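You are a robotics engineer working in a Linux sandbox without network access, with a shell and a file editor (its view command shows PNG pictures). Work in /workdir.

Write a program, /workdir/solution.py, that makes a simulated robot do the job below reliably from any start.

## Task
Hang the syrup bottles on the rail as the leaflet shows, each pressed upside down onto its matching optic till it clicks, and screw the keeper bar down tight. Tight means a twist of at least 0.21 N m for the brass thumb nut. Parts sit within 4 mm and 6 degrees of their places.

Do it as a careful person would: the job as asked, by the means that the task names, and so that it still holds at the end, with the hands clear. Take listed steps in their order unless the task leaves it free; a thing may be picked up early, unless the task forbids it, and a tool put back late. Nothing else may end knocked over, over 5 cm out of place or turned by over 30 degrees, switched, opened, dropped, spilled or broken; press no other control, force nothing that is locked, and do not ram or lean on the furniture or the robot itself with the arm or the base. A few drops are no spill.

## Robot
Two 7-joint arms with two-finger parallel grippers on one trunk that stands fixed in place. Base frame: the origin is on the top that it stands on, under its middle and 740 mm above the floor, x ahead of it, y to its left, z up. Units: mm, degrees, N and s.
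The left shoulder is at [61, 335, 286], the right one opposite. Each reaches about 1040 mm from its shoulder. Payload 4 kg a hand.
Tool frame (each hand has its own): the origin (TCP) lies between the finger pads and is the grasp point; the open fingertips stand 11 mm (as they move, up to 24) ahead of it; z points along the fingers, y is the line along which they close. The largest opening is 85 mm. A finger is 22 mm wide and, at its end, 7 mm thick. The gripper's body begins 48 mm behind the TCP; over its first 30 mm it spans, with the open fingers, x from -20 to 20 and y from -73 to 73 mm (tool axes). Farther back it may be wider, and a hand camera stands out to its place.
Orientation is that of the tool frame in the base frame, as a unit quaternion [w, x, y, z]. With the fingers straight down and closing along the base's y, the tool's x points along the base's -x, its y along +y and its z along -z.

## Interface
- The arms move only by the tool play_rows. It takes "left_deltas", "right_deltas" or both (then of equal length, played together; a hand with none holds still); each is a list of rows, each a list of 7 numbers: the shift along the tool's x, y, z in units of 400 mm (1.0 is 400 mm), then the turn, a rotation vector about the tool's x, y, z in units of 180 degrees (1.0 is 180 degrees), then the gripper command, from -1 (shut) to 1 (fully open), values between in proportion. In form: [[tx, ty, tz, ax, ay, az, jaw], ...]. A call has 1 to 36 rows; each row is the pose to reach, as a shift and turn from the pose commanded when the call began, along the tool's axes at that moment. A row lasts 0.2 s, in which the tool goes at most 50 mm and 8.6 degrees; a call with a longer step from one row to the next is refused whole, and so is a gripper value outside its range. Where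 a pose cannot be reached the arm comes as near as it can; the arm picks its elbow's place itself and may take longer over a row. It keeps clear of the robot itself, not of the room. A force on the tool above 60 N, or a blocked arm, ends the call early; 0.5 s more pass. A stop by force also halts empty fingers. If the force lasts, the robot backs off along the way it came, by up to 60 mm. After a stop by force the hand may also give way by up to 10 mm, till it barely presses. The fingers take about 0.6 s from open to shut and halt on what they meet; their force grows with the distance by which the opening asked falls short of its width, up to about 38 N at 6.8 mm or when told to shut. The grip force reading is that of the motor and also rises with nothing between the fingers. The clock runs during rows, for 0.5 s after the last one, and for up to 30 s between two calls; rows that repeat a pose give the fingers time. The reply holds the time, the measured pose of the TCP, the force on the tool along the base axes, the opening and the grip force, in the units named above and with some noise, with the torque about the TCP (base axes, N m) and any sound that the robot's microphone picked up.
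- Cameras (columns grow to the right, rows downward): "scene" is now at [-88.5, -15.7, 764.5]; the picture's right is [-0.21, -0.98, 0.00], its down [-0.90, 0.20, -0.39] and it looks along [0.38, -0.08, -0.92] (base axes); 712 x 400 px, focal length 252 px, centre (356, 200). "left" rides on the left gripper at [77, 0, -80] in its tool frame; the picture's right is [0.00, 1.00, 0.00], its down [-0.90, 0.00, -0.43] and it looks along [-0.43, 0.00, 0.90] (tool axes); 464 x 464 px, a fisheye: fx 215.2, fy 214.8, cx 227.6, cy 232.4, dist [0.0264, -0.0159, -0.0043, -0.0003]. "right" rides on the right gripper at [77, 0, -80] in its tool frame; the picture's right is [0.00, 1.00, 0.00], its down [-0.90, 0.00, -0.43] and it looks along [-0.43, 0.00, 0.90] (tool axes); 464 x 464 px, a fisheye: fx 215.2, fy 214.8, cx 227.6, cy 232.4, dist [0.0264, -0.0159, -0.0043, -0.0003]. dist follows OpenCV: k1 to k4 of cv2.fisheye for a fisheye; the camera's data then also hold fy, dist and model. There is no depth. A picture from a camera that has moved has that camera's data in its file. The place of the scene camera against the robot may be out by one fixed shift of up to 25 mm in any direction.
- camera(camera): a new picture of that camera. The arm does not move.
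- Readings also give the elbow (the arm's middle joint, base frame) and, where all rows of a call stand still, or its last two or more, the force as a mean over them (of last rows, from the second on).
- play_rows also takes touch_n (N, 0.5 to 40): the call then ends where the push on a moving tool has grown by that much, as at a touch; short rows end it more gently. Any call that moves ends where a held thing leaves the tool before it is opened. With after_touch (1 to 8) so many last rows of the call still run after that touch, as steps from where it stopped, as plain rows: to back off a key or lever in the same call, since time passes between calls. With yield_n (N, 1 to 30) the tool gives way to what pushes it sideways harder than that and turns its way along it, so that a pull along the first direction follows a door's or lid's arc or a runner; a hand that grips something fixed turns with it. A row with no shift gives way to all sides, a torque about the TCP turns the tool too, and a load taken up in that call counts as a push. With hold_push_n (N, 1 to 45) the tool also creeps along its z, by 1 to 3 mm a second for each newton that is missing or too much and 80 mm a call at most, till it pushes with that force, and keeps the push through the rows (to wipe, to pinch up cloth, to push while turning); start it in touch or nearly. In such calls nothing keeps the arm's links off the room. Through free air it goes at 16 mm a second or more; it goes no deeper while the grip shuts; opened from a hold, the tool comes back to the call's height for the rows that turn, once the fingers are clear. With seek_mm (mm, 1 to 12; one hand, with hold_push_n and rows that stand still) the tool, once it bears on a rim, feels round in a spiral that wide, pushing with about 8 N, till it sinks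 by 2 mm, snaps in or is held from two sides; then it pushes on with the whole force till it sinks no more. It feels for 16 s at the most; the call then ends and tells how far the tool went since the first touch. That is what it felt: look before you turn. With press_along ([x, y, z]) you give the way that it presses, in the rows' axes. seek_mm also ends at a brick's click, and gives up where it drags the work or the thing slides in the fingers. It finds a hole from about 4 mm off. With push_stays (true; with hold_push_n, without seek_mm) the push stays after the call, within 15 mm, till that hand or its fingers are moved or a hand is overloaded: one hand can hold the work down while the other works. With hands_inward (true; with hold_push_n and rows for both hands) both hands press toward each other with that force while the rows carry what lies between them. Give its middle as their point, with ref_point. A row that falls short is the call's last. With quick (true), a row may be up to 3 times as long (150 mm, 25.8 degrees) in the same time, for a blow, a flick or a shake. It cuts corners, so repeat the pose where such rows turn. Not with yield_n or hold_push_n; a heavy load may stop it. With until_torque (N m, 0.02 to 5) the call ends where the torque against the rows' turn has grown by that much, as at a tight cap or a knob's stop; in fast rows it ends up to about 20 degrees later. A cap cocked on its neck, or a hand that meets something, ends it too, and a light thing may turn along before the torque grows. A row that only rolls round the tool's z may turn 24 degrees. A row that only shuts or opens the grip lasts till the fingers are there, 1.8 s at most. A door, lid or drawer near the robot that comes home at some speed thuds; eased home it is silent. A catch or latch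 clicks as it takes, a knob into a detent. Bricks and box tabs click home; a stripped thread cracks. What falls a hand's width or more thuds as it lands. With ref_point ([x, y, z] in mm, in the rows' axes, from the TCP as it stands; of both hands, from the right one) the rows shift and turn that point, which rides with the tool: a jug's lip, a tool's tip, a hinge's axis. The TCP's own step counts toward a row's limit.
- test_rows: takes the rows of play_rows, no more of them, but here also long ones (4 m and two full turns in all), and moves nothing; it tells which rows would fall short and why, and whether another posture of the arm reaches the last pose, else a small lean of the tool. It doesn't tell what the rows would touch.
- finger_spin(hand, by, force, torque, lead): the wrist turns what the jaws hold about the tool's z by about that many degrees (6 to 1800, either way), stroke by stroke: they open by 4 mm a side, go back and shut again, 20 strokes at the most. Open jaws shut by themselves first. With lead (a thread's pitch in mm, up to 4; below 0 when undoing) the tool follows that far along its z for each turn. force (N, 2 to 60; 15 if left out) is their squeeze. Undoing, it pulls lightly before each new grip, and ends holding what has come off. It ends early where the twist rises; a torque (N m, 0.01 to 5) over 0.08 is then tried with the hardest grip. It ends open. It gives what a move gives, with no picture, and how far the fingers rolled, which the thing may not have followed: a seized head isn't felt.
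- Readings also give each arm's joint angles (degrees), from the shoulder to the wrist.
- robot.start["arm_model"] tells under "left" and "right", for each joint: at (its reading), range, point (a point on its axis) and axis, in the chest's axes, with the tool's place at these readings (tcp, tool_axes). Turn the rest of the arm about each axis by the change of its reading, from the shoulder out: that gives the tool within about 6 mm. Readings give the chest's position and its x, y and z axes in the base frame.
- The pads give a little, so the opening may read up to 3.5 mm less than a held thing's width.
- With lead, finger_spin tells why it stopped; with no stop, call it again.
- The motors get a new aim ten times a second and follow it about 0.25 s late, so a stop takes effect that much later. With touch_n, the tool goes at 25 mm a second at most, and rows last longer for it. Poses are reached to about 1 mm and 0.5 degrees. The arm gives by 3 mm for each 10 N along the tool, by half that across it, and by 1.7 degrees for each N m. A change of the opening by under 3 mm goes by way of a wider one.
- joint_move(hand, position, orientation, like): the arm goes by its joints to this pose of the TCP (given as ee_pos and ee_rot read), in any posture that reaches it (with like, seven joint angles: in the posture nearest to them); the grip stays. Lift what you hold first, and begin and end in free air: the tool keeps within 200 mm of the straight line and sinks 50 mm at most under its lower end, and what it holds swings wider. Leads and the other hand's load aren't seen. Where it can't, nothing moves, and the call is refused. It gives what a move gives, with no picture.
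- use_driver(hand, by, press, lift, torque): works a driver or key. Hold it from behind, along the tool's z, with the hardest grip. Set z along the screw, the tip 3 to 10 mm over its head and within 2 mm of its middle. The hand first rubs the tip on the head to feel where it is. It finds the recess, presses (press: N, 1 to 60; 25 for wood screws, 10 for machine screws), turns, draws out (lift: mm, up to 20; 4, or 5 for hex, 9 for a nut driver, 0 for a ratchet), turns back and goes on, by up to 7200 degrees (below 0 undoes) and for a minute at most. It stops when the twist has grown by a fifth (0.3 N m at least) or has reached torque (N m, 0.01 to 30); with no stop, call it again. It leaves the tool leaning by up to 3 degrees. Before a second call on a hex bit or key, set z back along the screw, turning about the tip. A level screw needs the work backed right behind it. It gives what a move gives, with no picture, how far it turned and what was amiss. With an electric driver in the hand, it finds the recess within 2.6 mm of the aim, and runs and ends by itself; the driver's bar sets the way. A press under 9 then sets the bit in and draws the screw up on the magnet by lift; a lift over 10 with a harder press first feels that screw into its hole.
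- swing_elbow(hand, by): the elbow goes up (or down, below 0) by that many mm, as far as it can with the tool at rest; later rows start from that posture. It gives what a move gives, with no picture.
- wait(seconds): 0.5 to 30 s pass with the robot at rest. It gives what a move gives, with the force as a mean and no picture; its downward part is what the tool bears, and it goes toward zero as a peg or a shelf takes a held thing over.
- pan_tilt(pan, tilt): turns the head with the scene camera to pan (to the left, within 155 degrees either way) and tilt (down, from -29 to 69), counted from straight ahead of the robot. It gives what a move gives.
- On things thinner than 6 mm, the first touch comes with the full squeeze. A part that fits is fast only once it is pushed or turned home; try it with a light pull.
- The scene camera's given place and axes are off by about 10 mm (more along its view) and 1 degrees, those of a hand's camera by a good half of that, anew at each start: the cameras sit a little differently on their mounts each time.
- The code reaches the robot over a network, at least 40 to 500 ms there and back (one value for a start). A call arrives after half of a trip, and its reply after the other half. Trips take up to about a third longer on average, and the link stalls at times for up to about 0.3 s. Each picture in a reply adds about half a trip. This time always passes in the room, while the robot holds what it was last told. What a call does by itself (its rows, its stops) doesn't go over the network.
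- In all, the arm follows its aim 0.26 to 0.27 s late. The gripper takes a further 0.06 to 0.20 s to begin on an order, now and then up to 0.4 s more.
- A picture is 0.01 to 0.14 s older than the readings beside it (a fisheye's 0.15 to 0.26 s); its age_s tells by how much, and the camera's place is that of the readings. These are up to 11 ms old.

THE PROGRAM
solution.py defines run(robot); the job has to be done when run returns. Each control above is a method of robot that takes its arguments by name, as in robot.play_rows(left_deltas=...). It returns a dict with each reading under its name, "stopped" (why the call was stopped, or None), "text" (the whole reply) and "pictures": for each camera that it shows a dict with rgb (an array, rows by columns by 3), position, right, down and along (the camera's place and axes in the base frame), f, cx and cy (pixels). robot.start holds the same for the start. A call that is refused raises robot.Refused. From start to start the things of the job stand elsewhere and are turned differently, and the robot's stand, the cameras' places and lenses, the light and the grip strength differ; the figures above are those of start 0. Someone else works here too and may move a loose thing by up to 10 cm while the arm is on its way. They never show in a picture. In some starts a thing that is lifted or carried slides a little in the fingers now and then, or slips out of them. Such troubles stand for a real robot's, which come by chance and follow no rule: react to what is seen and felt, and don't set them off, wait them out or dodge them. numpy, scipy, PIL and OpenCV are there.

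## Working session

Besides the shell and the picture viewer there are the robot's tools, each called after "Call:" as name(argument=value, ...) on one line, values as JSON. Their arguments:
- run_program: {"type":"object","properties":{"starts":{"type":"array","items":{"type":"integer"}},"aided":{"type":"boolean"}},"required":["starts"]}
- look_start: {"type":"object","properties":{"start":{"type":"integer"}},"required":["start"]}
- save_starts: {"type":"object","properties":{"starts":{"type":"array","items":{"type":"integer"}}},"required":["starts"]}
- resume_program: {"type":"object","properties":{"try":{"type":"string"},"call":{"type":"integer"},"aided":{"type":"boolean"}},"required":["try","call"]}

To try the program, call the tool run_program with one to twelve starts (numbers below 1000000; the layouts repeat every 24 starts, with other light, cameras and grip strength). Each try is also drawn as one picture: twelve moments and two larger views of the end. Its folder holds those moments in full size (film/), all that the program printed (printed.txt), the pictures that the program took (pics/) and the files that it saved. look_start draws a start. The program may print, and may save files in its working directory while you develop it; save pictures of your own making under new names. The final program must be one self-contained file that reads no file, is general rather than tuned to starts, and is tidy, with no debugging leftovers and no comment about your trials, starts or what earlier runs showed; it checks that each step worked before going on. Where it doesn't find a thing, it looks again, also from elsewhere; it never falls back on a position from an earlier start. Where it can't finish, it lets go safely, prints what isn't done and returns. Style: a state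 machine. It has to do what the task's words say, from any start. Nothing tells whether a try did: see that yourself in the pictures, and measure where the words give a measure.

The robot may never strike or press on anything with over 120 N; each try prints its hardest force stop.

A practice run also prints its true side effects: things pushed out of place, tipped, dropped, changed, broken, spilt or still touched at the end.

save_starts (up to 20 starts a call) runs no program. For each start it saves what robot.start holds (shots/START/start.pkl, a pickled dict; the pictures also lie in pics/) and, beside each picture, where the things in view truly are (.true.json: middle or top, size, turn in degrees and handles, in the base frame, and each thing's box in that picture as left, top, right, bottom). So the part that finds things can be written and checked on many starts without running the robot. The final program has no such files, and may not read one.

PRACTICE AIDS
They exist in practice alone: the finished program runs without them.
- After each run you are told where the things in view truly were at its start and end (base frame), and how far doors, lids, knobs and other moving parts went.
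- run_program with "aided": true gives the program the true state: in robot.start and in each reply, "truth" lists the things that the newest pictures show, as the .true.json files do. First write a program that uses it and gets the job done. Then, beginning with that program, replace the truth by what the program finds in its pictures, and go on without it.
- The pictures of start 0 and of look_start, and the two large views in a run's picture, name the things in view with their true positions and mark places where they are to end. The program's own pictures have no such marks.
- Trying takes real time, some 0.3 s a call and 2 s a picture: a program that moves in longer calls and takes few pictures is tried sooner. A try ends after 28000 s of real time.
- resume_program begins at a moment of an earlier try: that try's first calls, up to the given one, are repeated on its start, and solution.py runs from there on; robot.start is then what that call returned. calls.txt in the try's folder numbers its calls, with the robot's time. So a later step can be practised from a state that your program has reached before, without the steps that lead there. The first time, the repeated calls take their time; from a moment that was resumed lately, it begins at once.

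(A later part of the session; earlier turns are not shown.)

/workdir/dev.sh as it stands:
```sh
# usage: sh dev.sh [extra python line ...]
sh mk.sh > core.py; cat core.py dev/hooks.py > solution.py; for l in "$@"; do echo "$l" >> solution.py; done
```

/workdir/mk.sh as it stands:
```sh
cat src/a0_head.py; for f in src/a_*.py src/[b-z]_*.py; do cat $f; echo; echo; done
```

```bash
cd /workdir && cat src/i_find.py
```

```text
SURE, LIKELY, PRESENT, FAINT = 0.6, 0.53, 0.45, 0.33
BY_MERIT = operator.itemgetter(1)
CELL = 4.0
GROUND = np.stack(np.meshgrid(np.arange(-200, 600, CELL), np.arange(-900, 600, CELL), [0.0], indexing="ij"), -1)[:, :, 0]


def rough_calibration(view):
    """Learn a camera's place from the finger pads in its picture, and the table's hue in it."""
    edges = pads(view.hand)
    at, _ = search(edges, [view], [], [np.eye(4)], lattice((16, 2), (16, 2), (24, 2.5)), blur=2.0)
    at, _ = search(edges, [view], [], [at], lattice((3, 0.75), (3, 0.75), (4.5, 1.5)))
    view.camera.mount = pose(-at[:3, 3] @ MOUNT[:3, :3])
    fit({edges: [0.01] * 6}, [view], [], cameras=[view.camera])
    points = view.tool[:3, 3] * [0, 1, 0] + 280 * EX + lattice((100, 10), (200, 10))
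    red, blue = view.hues
    view.camera.table_hue = float(np.median(sample(blue - red, view.project(points[view.in_sight(points, [view.screen])]))))


def chart(views, tone, z, known=(), floor=0.0):
    """How far the views agree that each place of the ground grid has this tone at this height, but for known things."""
    points = (GROUND + z * EZ).reshape(-1, 3)
    total, weight = np.zeros(len(points)), np.full(len(points), 0.05)
    for view in views:
        pixels = view.project(points)
        w = np.minimum(view.scale(points), 0.6) * sample(view.clear(known, floor), pixels)
        total, weight = total + w * view.tone(tone, pixels), weight + w
    return np.float32(total / weight).reshape(GROUND.shape[:2])


def spread(image, x, y=None):
    return cv2.GaussianBlur(image, (0, 0), (y or x) / CELL, sigmaY=x / CELL)


def peaks(image, count, apart):
    top = (image == ndimage.maximum_filter(image, int(2 * apart / CELL) + 1)) & (image > 0.1 * image.max())
    return GROUND[top][np.argsort(-image[top])[:count]]


def best_of(thing, views, others, trials, freedom=ON_TABLE, blur=1.5):
    """Search each trial (seeds, moves), fit the most promising ones, and return the best thing with its merit."""
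    found = sorted((search(thing, views, others, *trial, blur) for trial in trials), key=BY_MERIT, reverse=True)
    best = (None, -1.0)
    for at, rough in found[:3]:
        if rough > found[0][1] - 0.05:
            candidate = thing.moved(at)
            candidate.views = list(views)
            fit({candidate: freedom}, views, others)
            best = max(best, (candidate, merit(candidate, views, others)), key=BY_MERIT)
    return best


def find_stand(views, others):
    """The stand, by its three labels in a row."""
    labels = [spread(chart(views, colour, PLATE_TOP), 9, 14) for colour in COLOURS]
    cells = int(PITCH / CELL)
    rows = np.max([np.roll(a, cells, 1) * b * np.roll(c, -cells, 1) for a, b, c in itertools.permutations(labels)], axis=0)
    trials = [([upright(*label, yaw) @ upright(-47, 0) for yaw in range(-10, 11, 2)], lattice((9, 3), (15, 3)))
              for label in peaks(rows, 2, 60)]
    return best_of(Thing("stand", SHAPES["stand"], np.eye(4)), views, others, trials, blur=2.0)


def read_labels(stand, views):
    """Where each colour belongs along the rail."""
    def strength(colour, y):
        points = apply(stand.at, (47, y, PLATE_TOP) + lattice((6, 2), (28, 2)))
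        return sum(view.tone(colour, view.project(points)) @ view.in_sight(points, [view.screen], stand) for view in views)

    strengths = {(colour, y): strength(colour, y) for colour in COLOURS for y in (-PITCH, 0, PITCH)}
    return dict(max((list(zip(COLOURS, ys)) for ys in itertools.permutations((-PITCH, 0, PITCH))),
                    key=lambda order: sum(strengths[place] for place in order)))


def find_leaflet(views, others):
    """The leaflet's board, by the red and the green bottle in its view from above."""
    red, green = (spread(chart(views, colour, 36), 16) for colour in ("red", "green"))
    pairs = np.roll(red, 11, 1) * np.roll(green, -11, 1) * (clearance(others, GROUND + 30 * EZ) > 30)
    lean = pose((17, -101, 6.8), turn(EY, -30))
    trials = [([upright(*panel, yaw) @ lean for yaw in range(-24, 41, 4)], lattice((24, 6), (24, 6)))
              for panel in peaks(pairs, 3, 50)]
    return best_of(Thing("leaflet", SHAPES["leaflet"], np.eye(4)), views, others, trials, blur=2.0)


def clearance(things, points):
    flat = points.reshape(-1, 3)
    return np.min([t.shape.distance(apply(inverse(t.at), flat)) for t in things], axis=0).reshape(points.shape[:-1])


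def inset(stand, points):
    """How far points lie inside the edges of the table on which the stand is."""
    x, y, _ = np.moveaxis(apply(inverse(stand.at), points), -1, 0)
    return np.min([x - TABLE_BACK, TABLE_FRONT - x, TABLE_SIDE - np.abs(y)], axis=0)


def floor_at(points, others):
    """The height of what lies under points: the table, or the stand's plate."""
    x, y, _ = np.moveaxis(apply(inverse(next(t for t in others if t.kind == "stand").at), points), -1, 0)
    return PLATE_TOP * ((np.abs(x) < PLATE_X) & (np.abs(y) < PLATE_Y))


def plausible(guess, others):
    """A guess at a loose part as it is, or without merit if it would stick in another thing."""
    part, balls = guess[0], np.array(LOAD_BALLS[guess[0].kind], float)
    return guess if (clearance(others, apply(part.at, balls[:, :3])) > 0.3 * balls[:, 3]).all() else (None, 0.0)


def sightings(image, radius, z, others, count):
    """The places of a chart at which a spot of this radius shows, and where other things leave room at this height."""
    image = spread(image, 0.6 * radius) - spread(image, 1.8 * radius)
    lit = image > 0
    image[lit] *= clearance(others, GROUND[lit] + z * EZ) > 9
    return peaks(image, count, max(12, 1.5 * radius))


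# For each kind: the tone that gives it away, that tone's height and radius, and the step in which its turn is tried.
STANDING_SIGNS = {"bottle": ("own", 100, 20, 360), "optic": ("own", 77, 19, 20), "bracket": ("grey", 38, 16, 15),
                  "sleeve": ("bore", 45, 5, 360), "nut": ("bore", 18, 5, 360)}
# The same for a fallen part, and the heights along its own axis at which that tone gathers.
FALLEN_SIGNS = {"bottle": ("own", 30, 22, (12, 55, 98)), "optic": ("own", 26, 19, (42, 70)),
                "bracket": ("grey", 30, 16, (21,)), "sleeve": ("grey", 18, 11, (22,)), "nut": ("yellow", 18, 13, (10,))}


def find_standing(part, views, others, allowed):
    """A part that stands on the table, anywhere on the allowed cells of the ground grid."""
    tone, z, radius, step = STANDING_SIGNS[part.kind]
    image, best = chart(views, part.tone(tone), z) * allowed, (None, 0.0)
    for place in sightings(image, radius, z * (tone != "bore"), others, 8 if tone == "bore" else 4):
        near = nearest_views(place + z * EZ, views, others)
        turns = [upright(*place, yaw) for yaw in range(0, 360, 3 * step)]
        at, _ = search(part, near, others, turns, lattice((15, 3), (15, 3)), 2.0)
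        turns = [at @ upright(0, 0, 0, yaw) for yaw in range(0, 360, step)]
        guess = best_of(part, near, others, [(turns, lattice((4, 2), (4, 2)))])
        best = max(best, plausible(guess, others), key=BY_MERIT)
        if best[1] > SURE:
            break
    return best


def lay(part, views, others, place, heights, reach):
    """The best of all ways in which a part can lie near a place, with one of these heights of its axis over it."""
    place, trials = np.r_[place[:2], floor_at(place, others)], []
    for lie, height in itertools.product([np.eye(4), *LIES[part.kind]], heights):
        marked = shifted(lie, -apply(lie, height * EZ) * [1, 1, 0])
        seeds = [upright(*place, yaw) @ marked for yaw in range(0, 360, 15)]
        at, _ = search(part, views[:2], others, seeds, lattice((reach, 3), (reach, 3)), 2.0)
        trials.append((swung(part.moved(at), steps(8, 4)), lattice((3, 1.5), (3, 1.5))))
    best = best_of(part, views, others, trials, FALLEN)
    leaning = best_of(part, views, others, [([best[0].at], STILL)], LEANING) if len(views) > 1 else best
    return plausible(leaning if leaning[1] > best[1] + 0.04 else best, others)


def find_fallen(part, views, others, allowed):
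    """A part that lies anyhow on the table or on the stand's plate."""
    tone, z, radius, heights = FALLEN_SIGNS[part.kind]
    charts = [chart(views, part.tone(tone), z, others, 0 if tone == "grey" else PLATE_TOP + 0.9)]
    if tone == "grey":
        charts.append(chart(views, "busy", z, others, PLATE_TOP + 0.9) * (floor_at(GROUND, others) > 0))
    best = (None, 0.0)
    for place in np.vstack([sightings(image * allowed, radius, z, others, 3) for image in charts]):
        near = nearest_views(place + z * EZ, views, others, 3)
        best = max(best, lay(part, near, others, place, heights, 12), key=BY_MERIT)
        if best[1] > SURE:
            break
    return best


def swung(part, yaws):
    """A part's poses when it is turned about the upright through its middle."""
    return [part.pivot @ upright(0, 0, 0, yaw) @ inverse(part.pivot) @ part.at for yaw in yaws]


def find_on_seat(part, views, others, seat_pose):
    """A part that has dropped onto its seat, or part of the way."""
    near = nearest_views(apply(seat_pose, part.shape.middle), views, others, 3)
    half = OVERLAP[part.kind] / 2
    return best_of(part, near, others, [([shifted(seat_pose, half * EZ)], stretch(EZ, half, half / 12))], IN_PLACE)


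# How the hues of a bottle's glass differ from those of its label.
TINTS = {"green": (-0.23, -0.25), "yellow": (0.14, -0.55), "red": (0.42, -0.03)}


def turn_to_label(bottle, views, others):
    """The bottle's pose, turned about its axis so that its label lies as seen, and how clearly that shows."""
    angles, heights, tint = np.arange(0, 360, 2), np.arange(30, 73, 6), np.array(TINTS[bottle.colour])
    normals = turn(EZ, angles) @ EX
    points = apply(bottle.at, (24.4 * normals[:, None] + heights[:, None] * EZ).reshape(-1, 3))
    outward = np.repeat(normals @ bottle.at[:3, :3].T, len(heights), 0)
    evidence = np.zeros(len(angles))
    for view in views:
        toward = unit(view.eye[:3, 3] - points)
        facing = np.sum(toward * outward, 1)
        weight = ramp(facing / norm(np.cross(toward, bottle.at[:3, 2])), 0.3, 0.7) * facing * view.scale(points) ** 2
        weight *= view.in_sight(points, view.blockers(bottle, others))
        paper = view.camera.table_hue * np.array([-0.45, 0.5]) - [0.02, 0]
        depth = (sample(np.dstack(view.hues), view.project(points)) - paper) @ tint / (tint @ tint)
        evidence += (weight * np.clip(1 - 2.2 * depth, -1, 1)).reshape(len(angles), -1).mean(1)
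    fits = (np.abs(wrap(angles[:, None] - angles)) <= LABEL_ARC) @ evidence
    best = angles[fits.argmax()]
    return bottle.at @ upright(0, 0, 0, best), fits.max() - fits[np.abs(wrap(angles - best)) >= 10].max()


def lay_bar(bar, views, others, level, moves):
    """The bar near a level pose: flat on its rest or on the table, tipped off its rest, or else lying anyhow."""
    lies = [level @ pose(z * EZ, turn(EY, roll)) @ pose(-bar.shape.middle)
            for z, roll in ((16, 0), (4, 0), (11.5, 32), (11.5, -32))]
    best = max((best_of(bar, views, others, [([lie], moves)], BAR_ON_TABLE) for lie in lies), key=BY_MERIT)
    anyhow = best_of(bar, views, others, [([best[0].at], STILL)], BAR_ANYHOW)
    return anyhow if anyhow[1] > best[1] + 0.04 else best


def find_bar(bar, views, others, allowed):
    """The bar, by its long patch of blue."""
    blobs, count = ndimage.label((chart(views, "blue", 16) * allowed) > 0.3)
    if not count:
        return None, 0.0
    points = GROUND[blobs == np.bincount(blobs.ravel())[1:].argmax() + 1]
    along = np.linalg.svd(points - points.mean(0), full_matrices=False)[2][0]
    reach = points @ along
    middle = points.mean(0) + along * ((reach.max() + reach.min()) / 2 - reach.mean())
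    level = upright(*middle[:2], 0, wrap(np.degrees(np.arctan2(along[1], along[0])) - 90, 180))
    return lay_bar(bar, nearest_views(middle, views, others, 6), others, level, lattice((6, 2), (12, 3)))


def squared(part):
    """A part's pose without the slight lean that a fit leaves, if it stands or lies flat."""
    if part.kind == "bar":
        return part.at if is_tipped(part) else levelled(part)
    return upright(*part.at[:2, 3], 0, yaw_of(part.at)) if part.at[2, 2] > 0.997 and abs(part.at[2, 3]) < 3 else part.at


def find(part, views, others, allowed, anyhow=False, seats=()):
    """The best guess at a part, with its merit: standing on the table, or else lying anyhow or on one of these seats."""
    part = part.moved(np.eye(4))
    finders = [find_bar] if part.kind == "bar" else [find_standing] + [find_fallen] * anyhow
    guesses = [finder(part, views, others, allowed) for finder in finders]
    guesses += [find_on_seat(part, views, others, seat_pose) for seat_pose in seats]
    found, merit_found = max(guesses, key=BY_MERIT)
    if found:
        found.at = squared(found)
    if found and part.kind == "bottle":
        found.at, _ = turn_to_label(found, views, others)
    return found, merit_found


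def find_rest(bar, views, others):
    """The bar's rest, near the bar."""
    rest = Thing("rest", SHAPES["rest"], np.eye(4))
    near = nearest_views(bar.middle, views, others)
    trials = [([upright(*bar.middle[:2]) @ upright(x, 0)], lattice((3, 3), (120, 4))) for x in steps(72, 9)]
    return best_of(rest, near, others, trials)


def calibrate(views, things, others):
    """Fit both cameras' mounts together with the finger pads and these things on the table."""
    cameras = list({view.camera: None for view in views})
    free = {thing: ON_TABLE for thing in things} | {pads(camera.hand): AT_HAND for camera in cameras}
    fit(free, views, others, (4, 4, 3, 3, 2, 2, 1.5, 1.5), cameras)


def follow_part(part, view, others):
    """A loose part near its last pose, from a close picture together with the earlier ones that still hold."""
    standing, angular = part.at[2, 2] > 0.9999 and abs(part.at[2, 3]) < 0.5, part.kind in ("bracket", "optic")
    freedom, moves = ON_TABLE if standing else FALLEN, lattice((6, 1.5), (6, 1.5))
    seeds = swung(part, (0, -5, 5) if angular or not standing else (0,))
    if part.kind == "bottle" and part.at[2, 2] ** 2 > 0.5:
        freedom, seeds = (*freedom[:5], 0.02), seeds[:1]
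    if part.kind == "bar":
        found, merit_found = lay_bar(part, [view], others, shifted(part.pivot, -part.middle * EZ), moves)
    else:
        found, merit_found = best_of(part, [view], others, [(seeds, moves)], freedom)
    if part.views and norm(found.middle - part.middle) < 6 and part.kind != "bar":
        found.at, found.views = between(part.at, found.at, 0.5), [*part.views[:3], view]
        fit({found: freedom}, found.views, others)
    if is_fallen(part) or part.kind == "nut":
        views = [view, *part.views[:2]]
        other, merit_other = lay(part, views, others, found.middle, part.shape.middle[2:], 6)
        if merit_other > merit(found, views, others) + 0.05:
            found, merit_found = other, merit(other, [view], others)
    found.at = squared(found)
    return found, merit_found


def follow_held(part, view, others):
    """A part in the fingers: where it was, unless the picture clearly shows that it has slid or swung."""
    across, upward = np.cross(EY, part.middle - MOUNT[:3, 3]), view.tool[2, :3] * [1, 0, 1]
    swings = [pose(rotation=turn(EY, angle)) @ part.at for angle in steps(12, 4)]
    options = []
    for seeds, moves, freedom, doubt in (([part.at], STILL, IN_FINGERS, 0),
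                                         ([part.at], stretch(across, 3, 0.75), IN_FINGERS, 0.04),
                                         ([part.at], stretch(upward, 18, 0.75), IN_FINGERS, 0.06),
                                         (swings, lattice((12, 1), (0, 1), (12, 1)), SLID, 0.14)):
        found, merit_found = best_of(part, [view], others, [(seeds, moves)], freedom)
        options.append((found, merit_found - doubt))
    return max(options, key=BY_MERIT)


def find_held(part, view, others, gape):
    """A part that may have slid and swung far in the fingers, but still lies between the pads."""
    pad = (0, gape / 2, fingertip(gape) - 19) + lattice((11, 5.5), (0, 1), (18, 6))
    along = part.at[:3, 1 if part.kind == "bar" else 2]
    seeds = [pose(rotation=turn(EY, angle)) @ shifted(part.at, slide * [1, 0, 1])
             for angle in steps(90, 10) for slide in stretch(along, min(1.3 * part.shape.radius, 105), 15)]
    trials = [([seed], lattice((10, 2), (0, 1), (10, 2))) for seed in seeds
              if abs(part.shape.distance(apply(inverse(seed), pad)).min()) < 3.5]
    return best_of(part, [view], others, trials, SLID) if trials else (part, 0.0)


def seated_merit(part, view, others):
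    """How well a picture bears out that a part sits in its place."""
    return best_of(part, [view], others, [([part.at], lattice((3, 1.5), (3, 1.5)))], IN_PLACE)[1]
```

```bash
cd /workdir && ls runs/020_start53/pics | head -12; sh dev.sh && python -c "import solution" && df -h /workdir | tail -1 && free -m && cp -r src src_023
```

```text
000_left.json
000_left.png
000_right.json
000_right.png
000_scene.json
000_scene.png
008_right.json
008_right.png
013_right.json
013_right.png
021_right.json
021_right.png
/dev/vda        252G  2.2G   79G   3% /
               total        used        free      shared  buff/cache   available
Mem:            3991         407        3321          13         489        3584
Swap:              0           0           0
```

Call:
run_program(starts=[72,73,74,75,76,77,81,94])

```text
start 72: the program ran to its end; ended at 1916 s after 724 calls; force stops 0; side effects: none; picture: runs/023_start72/film.png
truly, at the start (base frame, mm): rail bracket middle [246.0, -11.0, 21.0], turned 49.0 degrees; red optic middle [61.0, -439.0, 52.0], turned -72.0 degrees; rail bracket middle [359.0, -473.0, 21.0], turned -17.0 degrees; yellow optic middle [238.0, -279.0, 52.0], turned -122.0 degrees; rail bracket middle [11.0, -229.0, 21.0], turned -31.0 degrees; green optic middle [297.0, -400.0, 52.0], turned -175.0 degrees; spacer sleeve middle [396.0, 17.0, 23.0], turned -89.0 degrees; spacer sleeve middle [298.0, 242.0, 23.0], turned -108.0 degrees; keeper bar middle [339.0, -95.0, 16.0], turned 92.0 degrees; red syrup bottle middle [197.0, 312.0, 75.0], turned -127.0 degrees; yellow syrup bottle middle [240.0, 95.0, 75.0], turned -71.0 degrees; green syrup bottle middle [216.0, 202.0, 75.0], turned -112.0 degrees; brass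 thumb nut middle [21.0, 151.0, 9.0], turned 150.0 degrees; brass thumb nut middle [234.0, -138.0, 9.0], turned 43.0 degrees
truly, at the end (base frame, mm): rail bracket middle [107.0, -2.0, 67.0], turned 90.0 degrees; red optic middle [143.0, -179.0, 72.0], turned 90.0 degrees; rail bracket middle [107.0, -179.0, 67.0], turned 90.0 degrees; yellow optic middle [143.0, -91.0, 72.0], turned 90.0 degrees; rail bracket middle [107.0, -90.0, 67.0], turned 90.0 degrees; green optic middle [143.0, -2.0, 72.0], turned 90.0 degrees; spacer sleeve middle [150.0, -246.0, 231.0], turned -179.0 degrees; spacer sleeve middle [150.0, 65.0, 231.0], turned -46.0 degrees; keeper bar middle [151.0, -89.0, 258.0], turned 90.0 degrees; red syrup bottle middle [157.0, -179.0, 175.0], turned 90.0 degrees; yellow syrup bottle middle [157.0, -91.0, 175.0], turned 87.0 degrees; green syrup bottle middle [157.0, -2.0, 175.0], turned 90.0 degrees; brass thumb nut middle [150.0, -245.0, 271.0], turned 24.0 degrees; brass thumb nut middle [150.0, 65.0, 271.0], turned -73.0 degrees; leaflet middle [-129.0, -462.0, 133.0], turned 91.0 degrees
Trouble: the red optic did not go home.
Trouble: the red optic did not go home.
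Trouble: the red optic did not go home.
Trouble: the right arm was stopped: stopped (right hand): the held thing left the tool; the commanded pose is now the measured one.
The sleeve has left the fingers.
Done: the bottles hang, and both nuts are tight.

start 73: the program ran to its end; ended at 1758 s after 682 calls; force stops 0; side effects: none; picture: runs/023_start73/film.png
truly, at the start (base frame, mm): rail bracket middle [167.0, -548.0, 21.0], turned -133.0 degrees; red optic middle [293.0, -640.0, 52.0], turned -89.0 degrees; rail bracket middle [279.0, -195.0, 21.0], turned -74.0 degrees; yellow optic middle [297.0, -426.0, 52.0], turned -92.0 degrees; rail bracket middle [345.0, -238.0, 21.0], turned -26.0 degrees; green optic middle [391.0, -507.0, 52.0], turned 29.0 degrees; spacer sleeve middle [368.0, 53.0, 23.0], turned -40.0 degrees; spacer sleeve middle [435.0, 107.0, 23.0], turned 157.0 degrees; keeper bar middle [423.0, -211.0, 16.0], turned 87.0 degrees; red syrup bottle middle [183.0, 176.0, 75.0], turned -115.0 degrees; yellow syrup bottle middle [287.0, 39.0, 75.0], turned -115.0 degrees; green syrup bottle middle [141.0, 40.0, 75.0], turned -113.0 degrees; brass thumb nut middle [306.0, -42.0, 9.0], turned 35.0 degrees; brass thumb nut middle [60.0, -133.0, 9.0], turned 161.0 degrees
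truly, at the end (base frame, mm): rail bracket middle [157.0, -153.0, 67.0], turned 90.0 degrees; red optic middle [193.0, -329.0, 72.0], turned 90.0 degrees; rail bracket middle [157.0, -329.0, 67.0], turned 90.0 degrees; yellow optic middle [193.0, -240.0, 72.0], turned 90.0 degrees; rail bracket middle [157.0, -240.0, 67.0], turned 90.0 degrees; green optic middle [193.0, -153.0, 72.0], turned 90.0 degrees; spacer sleeve middle [201.0, -395.0, 231.0], turned -40.0 degrees; spacer sleeve middle [200.0, -84.0, 231.0], turned 158.0 degrees; keeper bar middle [201.0, -240.0, 258.0], turned 90.0 degrees; red syrup bottle middle [207.0, -328.0, 175.0], turned 91.0 degrees; yellow syrup bottle middle [207.0, -240.0, 175.0], turned 91.0 degrees; green syrup bottle middle [207.0, -152.0, 175.0], turned 89.0 degrees; brass thumb nut middle [200.0, -395.0, 271.0], turned 37.0 degrees; brass thumb nut middle [200.0, -85.0, 271.0], turned 99.0 degrees; leaflet middle [-82.0, -605.0, 133.0], turned 97.0 degrees
Done: the bottles hang, and both nuts are tight.

start 74: the program ran to its end; ended at 1425 s after 722 calls; force stops 0; side effects: hang spacer0 is still touched; picture: runs/023_start74/film.png
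truly, at the start (base frame, mm): rail bracket middle [254.0, -657.0, 21.0], turned 61.0 degrees; red optic middle [368.0, -622.0, 52.0], turned 97.0 degrees; rail bracket middle [263.0, -185.0, 21.0], turned -87.0 degrees; yellow optic middle [241.0, -467.0, 52.0], turned -49.0 degrees; rail bracket middle [332.0, -141.0, 21.0], turned -164.0 degrees; green optic middle [286.0, -566.0, 52.0], turned 98.0 degrees; spacer sleeve middle [270.0, -122.0, 23.0], turned -156.0 degrees; spacer sleeve middle [291.0, 107.0, 23.0], turned -127.0 degrees; keeper bar middle [397.0, -284.0, 16.0], turned 93.0 degrees; red syrup bottle middle [258.0, 168.0, 75.0], turned -88.0 degrees; yellow syrup bottle middle [333.0, -39.0, 75.0], turned -88.0 degrees; green syrup bottle middle [241.0, 4.0, 75.0], turned -121.0 degrees; brass thumb nut middle [286.0, -292.0, 9.0], turned -143.0 degrees; brass thumb nut middle [353.0, 51.0, 9.0], turned -170.0 degrees; leaflet middle [-28.0, -629.0, 133.0], turned 84.0 degrees
truly, at the end (base frame, mm): rail bracket middle [157.0, -329.0, 67.0], turned 90.0 degrees; red optic middle [193.0, -329.0, 72.0], turned 90.0 degrees; rail bracket middle [157.0, -241.0, 67.0], turned 90.0 degrees; yellow optic middle [193.0, -241.0, 72.0], turned 90.0 degrees; rail bracket middle [157.0, -153.0, 67.0], turned 90.0 degrees; green optic middle [193.0, -153.0, 72.0], turned 90.0 degrees; spacer sleeve middle [193.0, -95.0, 281.0], turned -64.0 degrees; spacer sleeve middle [200.0, -396.0, 231.0], turned -128.0 degrees; keeper bar middle [397.0, -284.0, 16.0], turned 93.0 degrees; red syrup bottle middle [207.0, -329.0, 175.0], turned 91.0 degrees; yellow syrup bottle middle [207.0, -241.0, 175.0], turned 91.0 degrees; green syrup bottle middle [207.0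, -153.0, 175.0], turned 89.0 degrees; brass thumb nut middle [286.0, -292.0, 9.0], turned -143.0 degrees; brass thumb nut middle [353.0, 51.0, 9.0], turned -170.0 degrees; leaflet middle [-28.0, -629.0, 133.0], turned 84.0 degrees
e commanded pose now lies on the row's line, as far along as the tool got.
Trouble: the left hand was stopped: stopped in row 2 (left hand): the force on the tool changed by as much as was asked; the commanded pose now lies on the row's line, as far along as the tool got.
Trouble: the left hand was stopped: stopped in row 2 (left hand): the force on the tool changed by as much as was asked; the commanded pose now lies on the row's line, as far along as the tool got.
Trouble: the left hand was stopped: stopped in row 2 (left hand): the force on the tool changed by as much as was asked; the commanded pose now lies on the row's line, as far along as the tool got.
Trouble: the left hand was stopped: stopped in row 2 (left hand): the force on the tool changed by as much as was asked; the commanded pose now lies on the row's line, as far along as the tool got.
Trouble: the left hand was stopped: stopped in row 2 (left hand): the force on the tool changed by as much as was asked; the commanded pose now lies on the row's line, as far along as the tool got.
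Trouble: the left hand was stopped: stopped in row 2 (left hand): the force on the tool changed by as much as was asked; the commanded pose now lies on the row's line, as far along as the tool got.
Trouble: the left hand was stopped: stopped in row 2 (left hand): the force on the tool changed by as much as was asked; the commanded pose now lies on the row's line, as far along as the tool got.
Trouble: the left hand was stopped: stopped in row 2 (left hand): the force on the tool changed by as much as was asked; the commanded pose now lies on the row's line, as far along as the tool got.
Trouble: the left hand was stopped: stopped in row 2 (left hand): the force on the tool changed by as much as was asked; the commanded pose now lies on the row's line, as far along as the tool got.
Trouble: the left hand was stopped: stopped in row 2 (left hand): the force on the tool changed by as much as was asked; the commanded pose now lies on the row's line, as far along as the tool got.
Trouble: the left hand was stopped: stopped in row 2 (left hand): the force on the tool changed by as much as was asked; the commanded pose now lies on the row's line, as far along as the tool got.
Trouble: the left hand was stopped: stopped in row 2 (left hand): the force on the tool changed by as much as was asked; the commanded pose now lies on the row's line, as far along as the tool got.
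Not done: left sleeve, bar, right nut, left nut.

start 75: the program ran to its end; ended at 743 s after 283 calls; force stops 0; side effects: none; picture: runs/023_start75/film.png
truly, at the start (base frame, mm): rail bracket middle [306.0, -395.0, 21.0], turned 75.0 degrees; red optic middle [389.0, -531.0, 52.0], turned -45.0 degrees; rail bracket middle [112.0, -568.0, 21.0], turned -152.0 degrees; yellow optic middle [259.0, -472.0, 52.0], turned 66.0 degrees; rail bracket middle [128.0, -497.0, 21.0], turned -34.0 degrees; green optic middle [264.0, -307.0, 52.0], turned 140.0 degrees; spacer sleeve middle [303.0, -212.0, 23.0], turned -57.0 degrees; spacer sleeve middle [325.0, 157.0, 23.0], turned -157.0 degrees; keeper bar middle [374.0, -269.0, 16.0], turned 89.0 degrees; red syrup bottle middle [193.0, 199.0, 75.0], turned -125.0 degrees; yellow syrup bottle middle [317.0, -41.0, 75.0], turned -78.0 degrees; green syrup bottle middle [178.0, 77.0, 75.0], turned -91.0 degrees; brass thumb nut middle [408.0, 119.0, 9.0], turned -34.0 degrees; brass thumb nut middle [399.0, -57.0, 9.0], turned -70.0 degrees
truly, at the end (base frame, mm): rail bracket middle [157.0, -328.0, 67.0], turned 90.0 degrees; red optic middle [389.0, -531.0, 52.0], turned -45.0 degrees; rail bracket middle [334.0, -99.0, 21.0], turned -79.0 degrees; yellow optic middle [259.0, -472.0, 52.0], turned 66.0 degrees; rail bracket middle [157.0, -241.0, 67.0], turned 90.0 degrees; green optic middle [264.0, -307.0, 52.0], turned 140.0 degrees; spacer sleeve middle [303.0, -212.0, 23.0], turned -57.0 degrees; spacer sleeve middle [325.0, 157.0, 23.0], turned -157.0 degrees; keeper bar middle [374.0, -269.0, 16.0], turned 89.0 degrees; red syrup bottle middle [193.0, 199.0, 75.0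], turned -125.0 degrees; yellow syrup bottle middle [317.0, -41.0, 75.0], turned -78.0 degrees; green syrup bottle middle [178.0, 77.0, 75.0], turned -91.0 degrees; brass thumb nut middle [408.0, 119.0, 9.0], turned -34.0 degrees; brass thumb nut middle [399.0, -57.0, 9.0], turned -70.0 degrees; leaflet middle [-71.0, -635.0, 133.0], turned 97.0 degrees
Trouble: the bracket has slid in the fingers.
Trouble: the bracket did not go home.
Trouble: the fingers no longer hold the bracket.
The bracket has left the fingers.
Trouble: the left arm was stopped: stopped (left hand): the held thing left the tool; the commanded pose is now the measured one.
The bracket has left the fingers.
The bracket is not where it was.
Trouble: the left arm was stopped: stopped (left hand): the held thing left the tool; the commanded pose is now the measured one.
The bracket has left the fingers.
Trouble: no hand can bring the left bracket to its place.
Not done: left bracket, green optic, yellow optic, red optic, green bottle, yellow bottle, red bottle, right sleeve, left sleeve, bar, right nut, left nut.

start 76: the program ran to its end; ended at 2653 s after 985 calls; force stops 0; side effects: hang nut1 on the floor; picture: runs/023_start76/film.png
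truly, at the start (base frame, mm): rail bracket middle [348.0, -428.0, 21.0], turned -131.0 degrees; red optic middle [278.0, -355.0, 52.0], turned 9.0 degrees; rail bracket middle [367.0, -353.0, 21.0], turned -109.0 degrees; yellow optic middle [151.0, -597.0, 52.0], turned -100.0 degrees; rail bracket middle [240.0, -28.0, 21.0], turned -130.0 degrees; green optic middle [167.0, -370.0, 52.0], turned 72.0 degrees; spacer sleeve middle [266.0, 57.0, 23.0], turned -52.0 degrees; spacer sleeve middle [46.0, 233.0, 23.0], turned 46.0 degrees; keeper bar middle [390.0, -85.0, 11.0], turned 90.0 degrees; red syrup bottle middle [279.0, 297.0, 75.0], turned -112.0 degrees; yellow syrup bottle middle [334.0, 190.0, 75.0], turned -78.0 degrees; green syrup bottle middle [25.0, 157.0, 75.0], turned -111.0 degrees; brass thumb nut middle [294.0, -120.0, 9.0], turned 21.0 degrees; brass thumb nut middle [260.0, 207.0, 9.0], turned -100.0 degrees
truly, at the end (base frame, mm): rail bracket middle [107.0, -179.0, 67.0], turned 90.0 degrees; red optic middle [143.0, -179.0, 72.0], turned 90.0 degrees; rail bracket middle [107.0, -2.0, 67.0], turned 90.0 degrees; yellow optic middle [143.0, -90.0, 72.0], turned 90.0 degrees; rail bracket middle [107.0, -90.0, 67.0], turned 90.0 degrees; green optic middle [143.0, -3.0, 72.0], turned 90.0 degrees; spacer sleeve middle [150.0, -245.0, 231.0], turned 159.0 degrees; spacer sleeve middle [151.0, 65.0, 231.0], turned 46.0 degrees; keeper bar middle [150.0, -89.0, 258.0], turned -90.0 degrees; red syrup bottle middle [157.0, -179.0, 175.0], turned 90.0 degrees; yellow syrup bottle middle [157.0, -90.0, 175.0], turned 90.0 degrees; green syrup bottle middle [157.0, -3.0, 175.0], turned 90.0 degrees; brass thumb nut middle [150.0, -245.0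, 278.0], turned 148.0 degrees; leaflet middle [-98.0, -405.0, 133.0], turned 90.0 degrees
Trouble: the bracket did not go home.
The red bottle is not where it was.
Trouble: the nut did not run down tight.
The nut has left the fingers.
Trouble: the right hand was stopped: stopped in row 2 (right hand): the force on the tool changed by as much as was asked; the commanded pose now lies on the row's line, as far along as the tool got.
Trouble: the right hand was stopped: stopped in row 2 (right hand): the force on the tool changed by as much as was asked; the commanded pose now lies on the row's line, as far along as the tool got.
Trouble: the right hand was stopped: stopped in row 2 (right hand): the force on the tool changed by as much as was asked; the commanded pose now lies on the row's line, as far along as the tool got.
Trouble: the right hand was stopped: stopped in row 2 (right hand): the force on the tool changed by as much as was asked; the commanded pose now lies on the row's line, as far along as the tool got.
Trouble: the right hand was stopped: stopped in row 2 (right hand): the force on the tool changed by as much as was asked; the commanded pose now lies on the row's line, as far along as the tool got.
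Trouble: the right hand was stopped: stopped in row 2 (right hand): the force on the tool changed by as much as was asked; the commanded pose now lies on the row's line, as far along as the tool got.
Trouble: the right hand was stopped: stopped in row 2 (right hand): the force on the tool changed by as much as was asked; the commanded pose now lies on the row's line, as far along as the tool got.
Trouble: the right hand was stopped: stopped in row 2 (right hand): the force on the tool changed by as much as was asked; the commanded pose now lies on the row's line, as far along as the tool got.
Trouble: the right hand was stopped: stopped in row 2 (right hand): the force on the tool changed by as much as was asked; the commanded pose now lies on the row's line, as far along as the tool got.
Trouble: the right arm was stopped: stopped (right hand): the held thing left the tool; the commanded pose is now the measured one.
The nut has left the fingers.
Trouble: no hand can bring the right nut to its place.
Not done: right nut, left nut.

start 77: the program ran to its end; ended at 1658 s after 612 calls; force stops 0; side effects: none; picture: runs/023_start77/film.png
truly, at the start (base frame, mm): rail bracket middle [275.0, -408.0, 21.0], turned -102.0 degrees; red optic middle [338.0, -693.0, 52.0], turned -98.0 degrees; rail bracket middle [415.0, -499.0, 21.0], turned -52.0 degrees; yellow optic middle [183.0, -585.0, 52.0], turned -44.0 degrees; rail bracket middle [213.0, -474.0, 21.0], turned 98.0 degrees; green optic middle [320.0, -519.0, 52.0], turned 175.0 degrees; spacer sleeve middle [275.0, -195.0, 23.0], turned 148.0 degrees; spacer sleeve middle [196.0, -33.0, 23.0], turned -41.0 degrees; keeper bar middle [400.0, -240.0, 16.0], turned 90.0 degrees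; red syrup bottle middle [337.0, 140.0, 75.0], turned -60.0 degrees; yellow syrup bottle middle [289.0, -52.0, 75.0], turned -60.0 degrees; green syrup bottle middle [127.0, 62.0, 75.0], turned -96.0 degrees; brass thumb nut middle [449.0, -231.0, 9.0], turned 114.0 degrees; brass thumb nut middle [338.0, -262.0, 9.0], turned 17.0 degrees
truly, at the end (base frame, mm): rail bracket middle [157.0, -153.0, 67.0], turned 90.0 degrees; red optic middle [193.0, -329.0, 72.0], turned 90.0 degrees; rail bracket middle [157.0, -329.0, 67.0], turned 90.0 degrees; yellow optic middle [193.0, -241.0, 72.0], turned 90.0 degrees; rail bracket middle [157.0, -240.0, 67.0], turned 90.0 degrees; green optic middle [193.0, -153.0, 72.0], turned 90.0 degrees; spacer sleeve middle [200.0, -395.0, 231.0], turned 57.0 degrees; spacer sleeve middle [200.0, -85.0, 231.0], turned -41.0 degrees; keeper bar middle [201.0, -240.0, 258.0], turned 90.0 degrees; red syrup bottle middle [207.0, -329.0, 175.0], turned 90.0 degrees; yellow syrup bottle middle [207.0, -241.0, 175.0], turned 90.0 degrees; green syrup bottle middle [207.0, -153.0, 175.0], turned 90.0 degrees; brass thumb nut middle [200.0, -395.0, 271.0], turned 13.0 degrees; brass thumb nut middle [200.0, -85.0, 271.0], turned 56.0 degrees; leaflet middle [-44.0, -607.0, 133.0], turned 95.0 degrees
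Done: the bottles hang, and both nuts are tight.

start 81: the program ran to its end; ended at 2075 s after 775 calls; force stops 0; side effects: none; picture: runs/023_start81/film.png
truly, at the start (base frame, mm): rail bracket middle [220.0, -499.0, 21.0], turned 19.0 degrees; red optic middle [357.0, -569.0, 52.0], turned -170.0 degrees; rail bracket middle [435.0, -508.0, 21.0], turned 137.0 degrees; yellow optic middle [221.0, -587.0, 52.0], turned -178.0 degrees; rail bracket middle [306.0, -183.0, 21.0], turned 43.0 degrees; green optic middle [403.0, -690.0, 52.0], turned 50.0 degrees; spacer sleeve middle [96.0, -49.0, 23.0], turned -178.0 degrees; spacer sleeve middle [266.0, 104.0, 23.0], turned -59.0 degrees; keeper bar middle [364.0, -338.0, 12.0], turned 87.0 degrees; red syrup bottle middle [374.0, 139.0, 75.0], turned -117.0 degrees; yellow syrup bottle middle [372.0, 0.0, 75.0], turned -56.0 degrees; green syrup bottle middle [311.0, -91.0, 75.0], turned -61.0 degrees; brass thumb nut middle [276.0, -324.0, 9.0], turned 165.0 degrees; brass thumb nut middle [273.0, 24.0, 9.0], turned 113.0 degrees
truly, at the end (base frame, mm): rail bracket middle [157.0, -153.0, 67.0], turned 90.0 degrees; red optic middle [193.0, -328.0, 72.0], turned 90.0 degrees; rail bracket middle [157.0, -240.0, 67.0], turned 90.0 degrees; yellow optic middle [193.0, -240.0, 72.0], turned 90.0 degrees; rail bracket middle [157.0, -328.0, 67.0], turned 90.0 degrees; green optic middle [193.0, -153.0, 72.0], turned 90.0 degrees; spacer sleeve middle [200.0, -86.0, 231.0], turned 152.0 degrees; spacer sleeve middle [200.0, -395.0, 231.0], turned -60.0 degrees; keeper bar middle [201.0, -239.0, 258.0], turned 90.0 degrees; red syrup bottle middle [207.0, -328.0, 175.0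], turned 90.0 degrees; yellow syrup bottle middle [207.0, -239.0, 175.0], turned 90.0 degrees; green syrup bottle middle [207.0, -152.0, 175.0], turned 91.0 degrees; brass thumb nut middle [200.0, -85.0, 271.0], turned 37.0 degrees; brass thumb nut middle [200.0, -395.0, 271.0], turned -60.0 degrees; leaflet middle [20.0, -638.0, 133.0], turned 109.0 degrees
Trouble: the green optic did not go home.
Trouble: the green optic did not go home.
Trouble: the green optic did not go home.
Done: the bottles hang, and both nuts are tight.

start 94: the program ran to its end; ended at 1659 s after 644 calls; force stops 0; side effects: none; picture: runs/023_start94/film.png
truly, at the start (base frame, mm): rail bracket middle [376.0, -438.0, 21.0], turned -56.0 degrees; red optic middle [267.0, -434.0, 52.0], turned 164.0 degrees; rail bracket middle [140.0, -395.0, 21.0], turned 42.0 degrees; yellow optic middle [340.0, -332.0, 52.0], turned -67.0 degrees; rail bracket middle [316.0, 72.0, 21.0], turned 171.0 degrees; green optic middle [290.0, -229.0, 52.0], turned -103.0 degrees; spacer sleeve middle [187.0, 322.0, 23.0], turned 49.0 degrees; spacer sleeve middle [409.0, 206.0, 23.0], turned 86.0 degrees; keeper bar middle [440.0, 4.0, 11.0], turned 90.0 degrees; red syrup bottle middle [379.0, 348.0, 75.0], turned -57.0 degrees; yellow syrup bottle middle [335.0, 246.0, 75.0], turned -74.0 degrees; green syrup bottle middle [147.0, 221.0, 75.0], turned -99.0 degrees; brass thumb nut middle [290.0, 131.0, 9.0], turned -150.0 degrees; brass thumb nut middle [57.0, 208.0, 9.0], turned -135.0 degrees
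truly, at the end (base frame, mm): rail bracket middle [157.0, 48.0, 67.0], turned 90.0 degrees; red optic middle [193.0, -129.0, 72.0], turned 90.0 degrees; rail bracket middle [157.0, -129.0, 67.0], turned 90.0 degrees; yellow optic middle [193.0, -41.0, 72.0], turned 90.0 degrees; rail bracket middle [157.0, -41.0, 67.0], turned 90.0 degrees; green optic middle [193.0, 49.0, 72.0], turned 90.0 degrees; spacer sleeve middle [201.0, 114.0, 231.0], turned 50.0 degrees; spacer sleeve middle [200.0, -195.0, 231.0], turned 57.0 degrees; keeper bar middle [201.0, -40.0, 258.0], turned 90.0 degrees; red syrup bottle middle [207.0, -129.0, 175.0], turned 90.0 degrees; yellow syrup bottle middle [207.0, -41.0, 175.0], turned 89.0 degrees; green syrup bottle middle [207.0, 48.0, 175.0], turned 89.0 degrees; brass thumb nut middle [200.0, -195.0, 271.0], turned -146.0 degrees; brass thumb nut middle [200.0, 115.0, 271.0], turned 163.0 degrees; leaflet middle [-113.0, -397.0, 133.0], turned 89.0 degrees
Trouble: the fingers met something on their way to the bracket.
Done: the bottles hang, and both nuts are tight.
```

```bash
cd /workdir; cat lg; grep -n "PRINT" runs/023_start74/log.txt | head -8 | cut -c1-250; n=$(grep -n "PRINT" runs/023_start74/log.txt | head -1 | cut -d: -f1); sed -n "$((n-25)),$((n+40))p" runs/023_start74/log.txt | cut -c1-260
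```

```text
#!/bin/sh
# lg RUN FROM TO [width] : the log between two call numbers
python3 - "$@" <<'P'
import sys,re,glob
run=glob.glob('runs/'+sys.argv[1])[0]; a,b=int(sys.argv[2]),int(sys.argv[3]); w=int(sys.argv[4]) if len(sys.argv)>4 else 170; n=0; last=None
for l in open(run+'/log.txt'):
    m=re.search(r'#(\d+)',l); n=int(m[1]) if m else n
    if not a<=n<=b or re.match(r'(release|grasp|inspect|align|insert|reach|settle|choose|set_down|press|recover|search) |   #\d+ play_rows .{1,3}touch_n.: 10.*None |   (follow_held|home_in)',l): continue
    l=re.sub(r' +',' ',l.rstrip()).replace('[ ','[').replace(' ]',']').replace('play_rows ','').replace('| None |','').replace('stopped in row ','').replace('; the commanded pose is now the measured one','').replace('it sank and bears again, or is held from two sides','SANK').replace('hold_push_n','push').replace("'",'')
    l=re.sub(r' cpu=\d+ wall=\S+','',l); l=re.sub(r'the \w+ tool went since the first touch:','went',l); l=re.sub(r'\(\w+ hand\)','',l)
    if l!=last: print(l[:w])
    last=l
P
476:PRINT Trouble: the sleeve has slid in the fingers.
487:PRINT Trouble: the left hand was stopped: stopped in row 2 (left hand): the force on the tool changed by as much as was asked; the commanded pose now lies on the row's line, as far along as the tool got.
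498:PRINT Trouble: the left hand was stopped: stopped in row 2 (left hand): the force on the tool changed by as much as was asked; the commanded pose now lies on the row's line, as far along as the tool got.
509:PRINT Trouble: the left hand was stopped: stopped in row 2 (left hand): the force on the tool changed by as much as was asked; the commanded pose now lies on the row's line, as far along as the tool got.
520:PRINT Trouble: the left hand was stopped: stopped in row 2 (left hand): the force on the tool changed by as much as was asked; the commanded pose now lies on the row's line, as far along as the tool got.
531:PRINT Trouble: the left hand was stopped: stopped in row 2 (left hand): the force on the tool changed by as much as was asked; the commanded pose now lies on the row's line, as far along as the tool got.
542:PRINT Trouble: the left hand was stopped: stopped in row 2 (left hand): the force on the tool changed by as much as was asked; the commanded pose now lies on the row's line, as far along as the tool got.
553:PRINT Trouble: the left hand was stopped: stopped in row 2 (left hand): the force on the tool changed by as much as was asked; the commanded pose now lies on the row's line, as far along as the tool got.
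   #467 play_rows {'touch_n': 10} pos [ 202.3 -397.4  317.1] F [-0.8 -0.3 -0.9] w 21.2 | None | 
   #468 play_rows {'touch_n': 10} pos [ 201.3 -396.1  317. ] F [ 0.4 -0.5  0.2] w 21.2 | None | 
   #469 play_rows {'touch_n': 10} pos [ 201.9 -397.7  316.8] F [0.1 0.7 0.9] w 21.2 | None | 
   home_in 7 [ 0.5 -0.3 -0.2] [ 0.  -0.  -0.1]
   #470 play_rows {'touch_n': 4} pos [ 201.3 -397.5  267.1] F [0.2 3.2 0.8] w 21.2 | stopped in row 19 (right hand): TOUCH | 
press #470 t=1100 cpu=183 wall=25:10
   #471 play_rows {'hold_push_n': 10} pos [ 201.2 -397.6  249.3] F [-1.3  3.8  8.9] w 21.2 | None | 
   proud 0.3 off [-0.2 -0.2] tool [-0.   0.2 -0.3]
release #471 t=1103 cpu=183 wall=25:14
inspect #473 t=1106 cpu=183 wall=25:17
   #475 pic right
   seated 0.72
choose #475 t=1108 cpu=183 wall=25:20
approach #475 t=1108 cpu=187 wall=25:23 sleeve left left sleeve z [-1.3 -2.2 -9.7]
   #483 pic left
   follow_part sleeve 0.57 change [-0.2 -0.1 -0.  -0.  -0.  -0. ]
   find sleeve 0.57 [ 268.2 -120.9   22.5] z [ 0.  0. 10.]
reach #483 t=1129 cpu=187 wall=25:44
   #485 play_rows {'touch_n': 5} pos [ 271.  -121.7   39.6] F [-0.4 -0.2  0.4] w 43.6 | None | 
grasp #485 t=1133 cpu=187 wall=25:48
carry #487 t=1137 cpu=187 wall=25:52
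align #489 t=1144 cpu=188 wall=26:02
   #491 pic left
   follow_held sleeve 0.42 change [-0.2  0.  -0.4 -0.   0.1  0. ]
   find_held sleeve 0.55 [-17.6   0.  -15.2] z [-7.   0.  -7.2]
PRINT Trouble: the sleeve has slid in the fingers.
recover #491 t=1145 cpu=189 wall=26:07
retry #491 t=1145 cpu=189 wall=26:07
   #493 pic left
   follow_held sleeve 0.54 change [ 0.1  0.   0.   0.  -0.  -0. ]
carry #493 t=1148 cpu=189 wall=26:11
align #495 t=1154 cpu=189 wall=26:18
   #497 pic left
   follow_held sleeve 0.66 change [-0.1  0.  -0.2 -0.  -0.   0. ]
   sight: move [  2.    1.9 -91.2] seat off [0. 0. 0.] in hand [ 0.   0.  -0.2  0.  -0.1 -0. ] home [201.3 -83.2 207.7]
   #498 play_rows {'touch_n': 10} pos [198.9 -86.6 296.3] F [ 0.  -0.7  0.3] w 21.8 | stopped in row 2 (left hand): TOUCH | 
PRINT Trouble: the left hand was stopped: stopped in row 2 (left hand): the force on the tool changed by as much as was asked; the commanded pose now lies on the row's line, as far along as the tool got.
recover #498 t=1157 cpu=190 wall=26:26
retry #498 t=1157 cpu=190 wall=26:26
   #500 pic left
   follow_held sleeve 0.66 change [ 0.   0.  -0.1 -0.  -0.   0. ]
carry #500 t=1158 cpu=190 wall=26:29
align #501 t=1160 cpu=190 wall=26:32
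   #503 pic left
   follow_held sleeve 0.65 change [ 0.  0. -0. -0. -0.  0.]
   sight: move [  2.4   2.3 -90.1] seat off [0. 0. 0.] in hand [ 0.1  0.  -0.2  0.  -0.1 -0. ] home [201.  -83.1 207.7]
   #504 play_rows {'touch_n': 10} pos [198.2 -86.4 295.4] F [-0.9 -1.5 -0.2] w 21.8 | stopped in row 2 (left hand): TOUCH | 
PRINT Trouble: the left hand was stopped: stopped in row 2 (left hand): the force on the tool changed by as much as was asked; the commanded pose now lies on the row's line, as far along as the tool got.
recover #504 t=1164 cpu=191 wall=26:38
retry #504 t=1164 cpu=191 wall=26:38
   #506 pic left
   follow_held sleeve 0.66 change [ 0.  0. -0. -0. -0.  0.]
carry #506 t=1166 cpu=191 wall=26:42
align #507 t=1168 cpu=192 wall=26:44
   #509 pic left
   follow_held sleeve 0.66 change [ 0.  0. -0. -0. -0.  0.]
   sight: move [  2.5   2.  -90.1] seat off [0. 0. 0.] in hand [ 0.1  0.  -0.3 -0.  -0.1  0. ] home [200.8 -83.4 207.6]
   #510 play_rows {'touch_n': 10} pos [198.3 -86.8 295.2] F [ 0.5  0.5 -0.3] w 21.8 | stopped in row 2 (left hand): TOUCH | 
PRINT Trouble: the left hand was stopped: stopped in row 2 (left hand): the force on the tool changed by as much as was asked; the commanded pose now lies on the row's line, as far along as the tool got.
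recover #510 t=1171 cpu=192 wall=26:51
retry #510 t=1171 cpu=192 wall=26:51
   #512 pic left
   follow_held sleeve 0.67 change [-0.3  0.  -0.2  0.  -0.  -0. ]
carry #512 t=1173 cpu=192 wall=26:55
align #513 t=1175 cpu=192 wall=26:58
   #515 pic left
```

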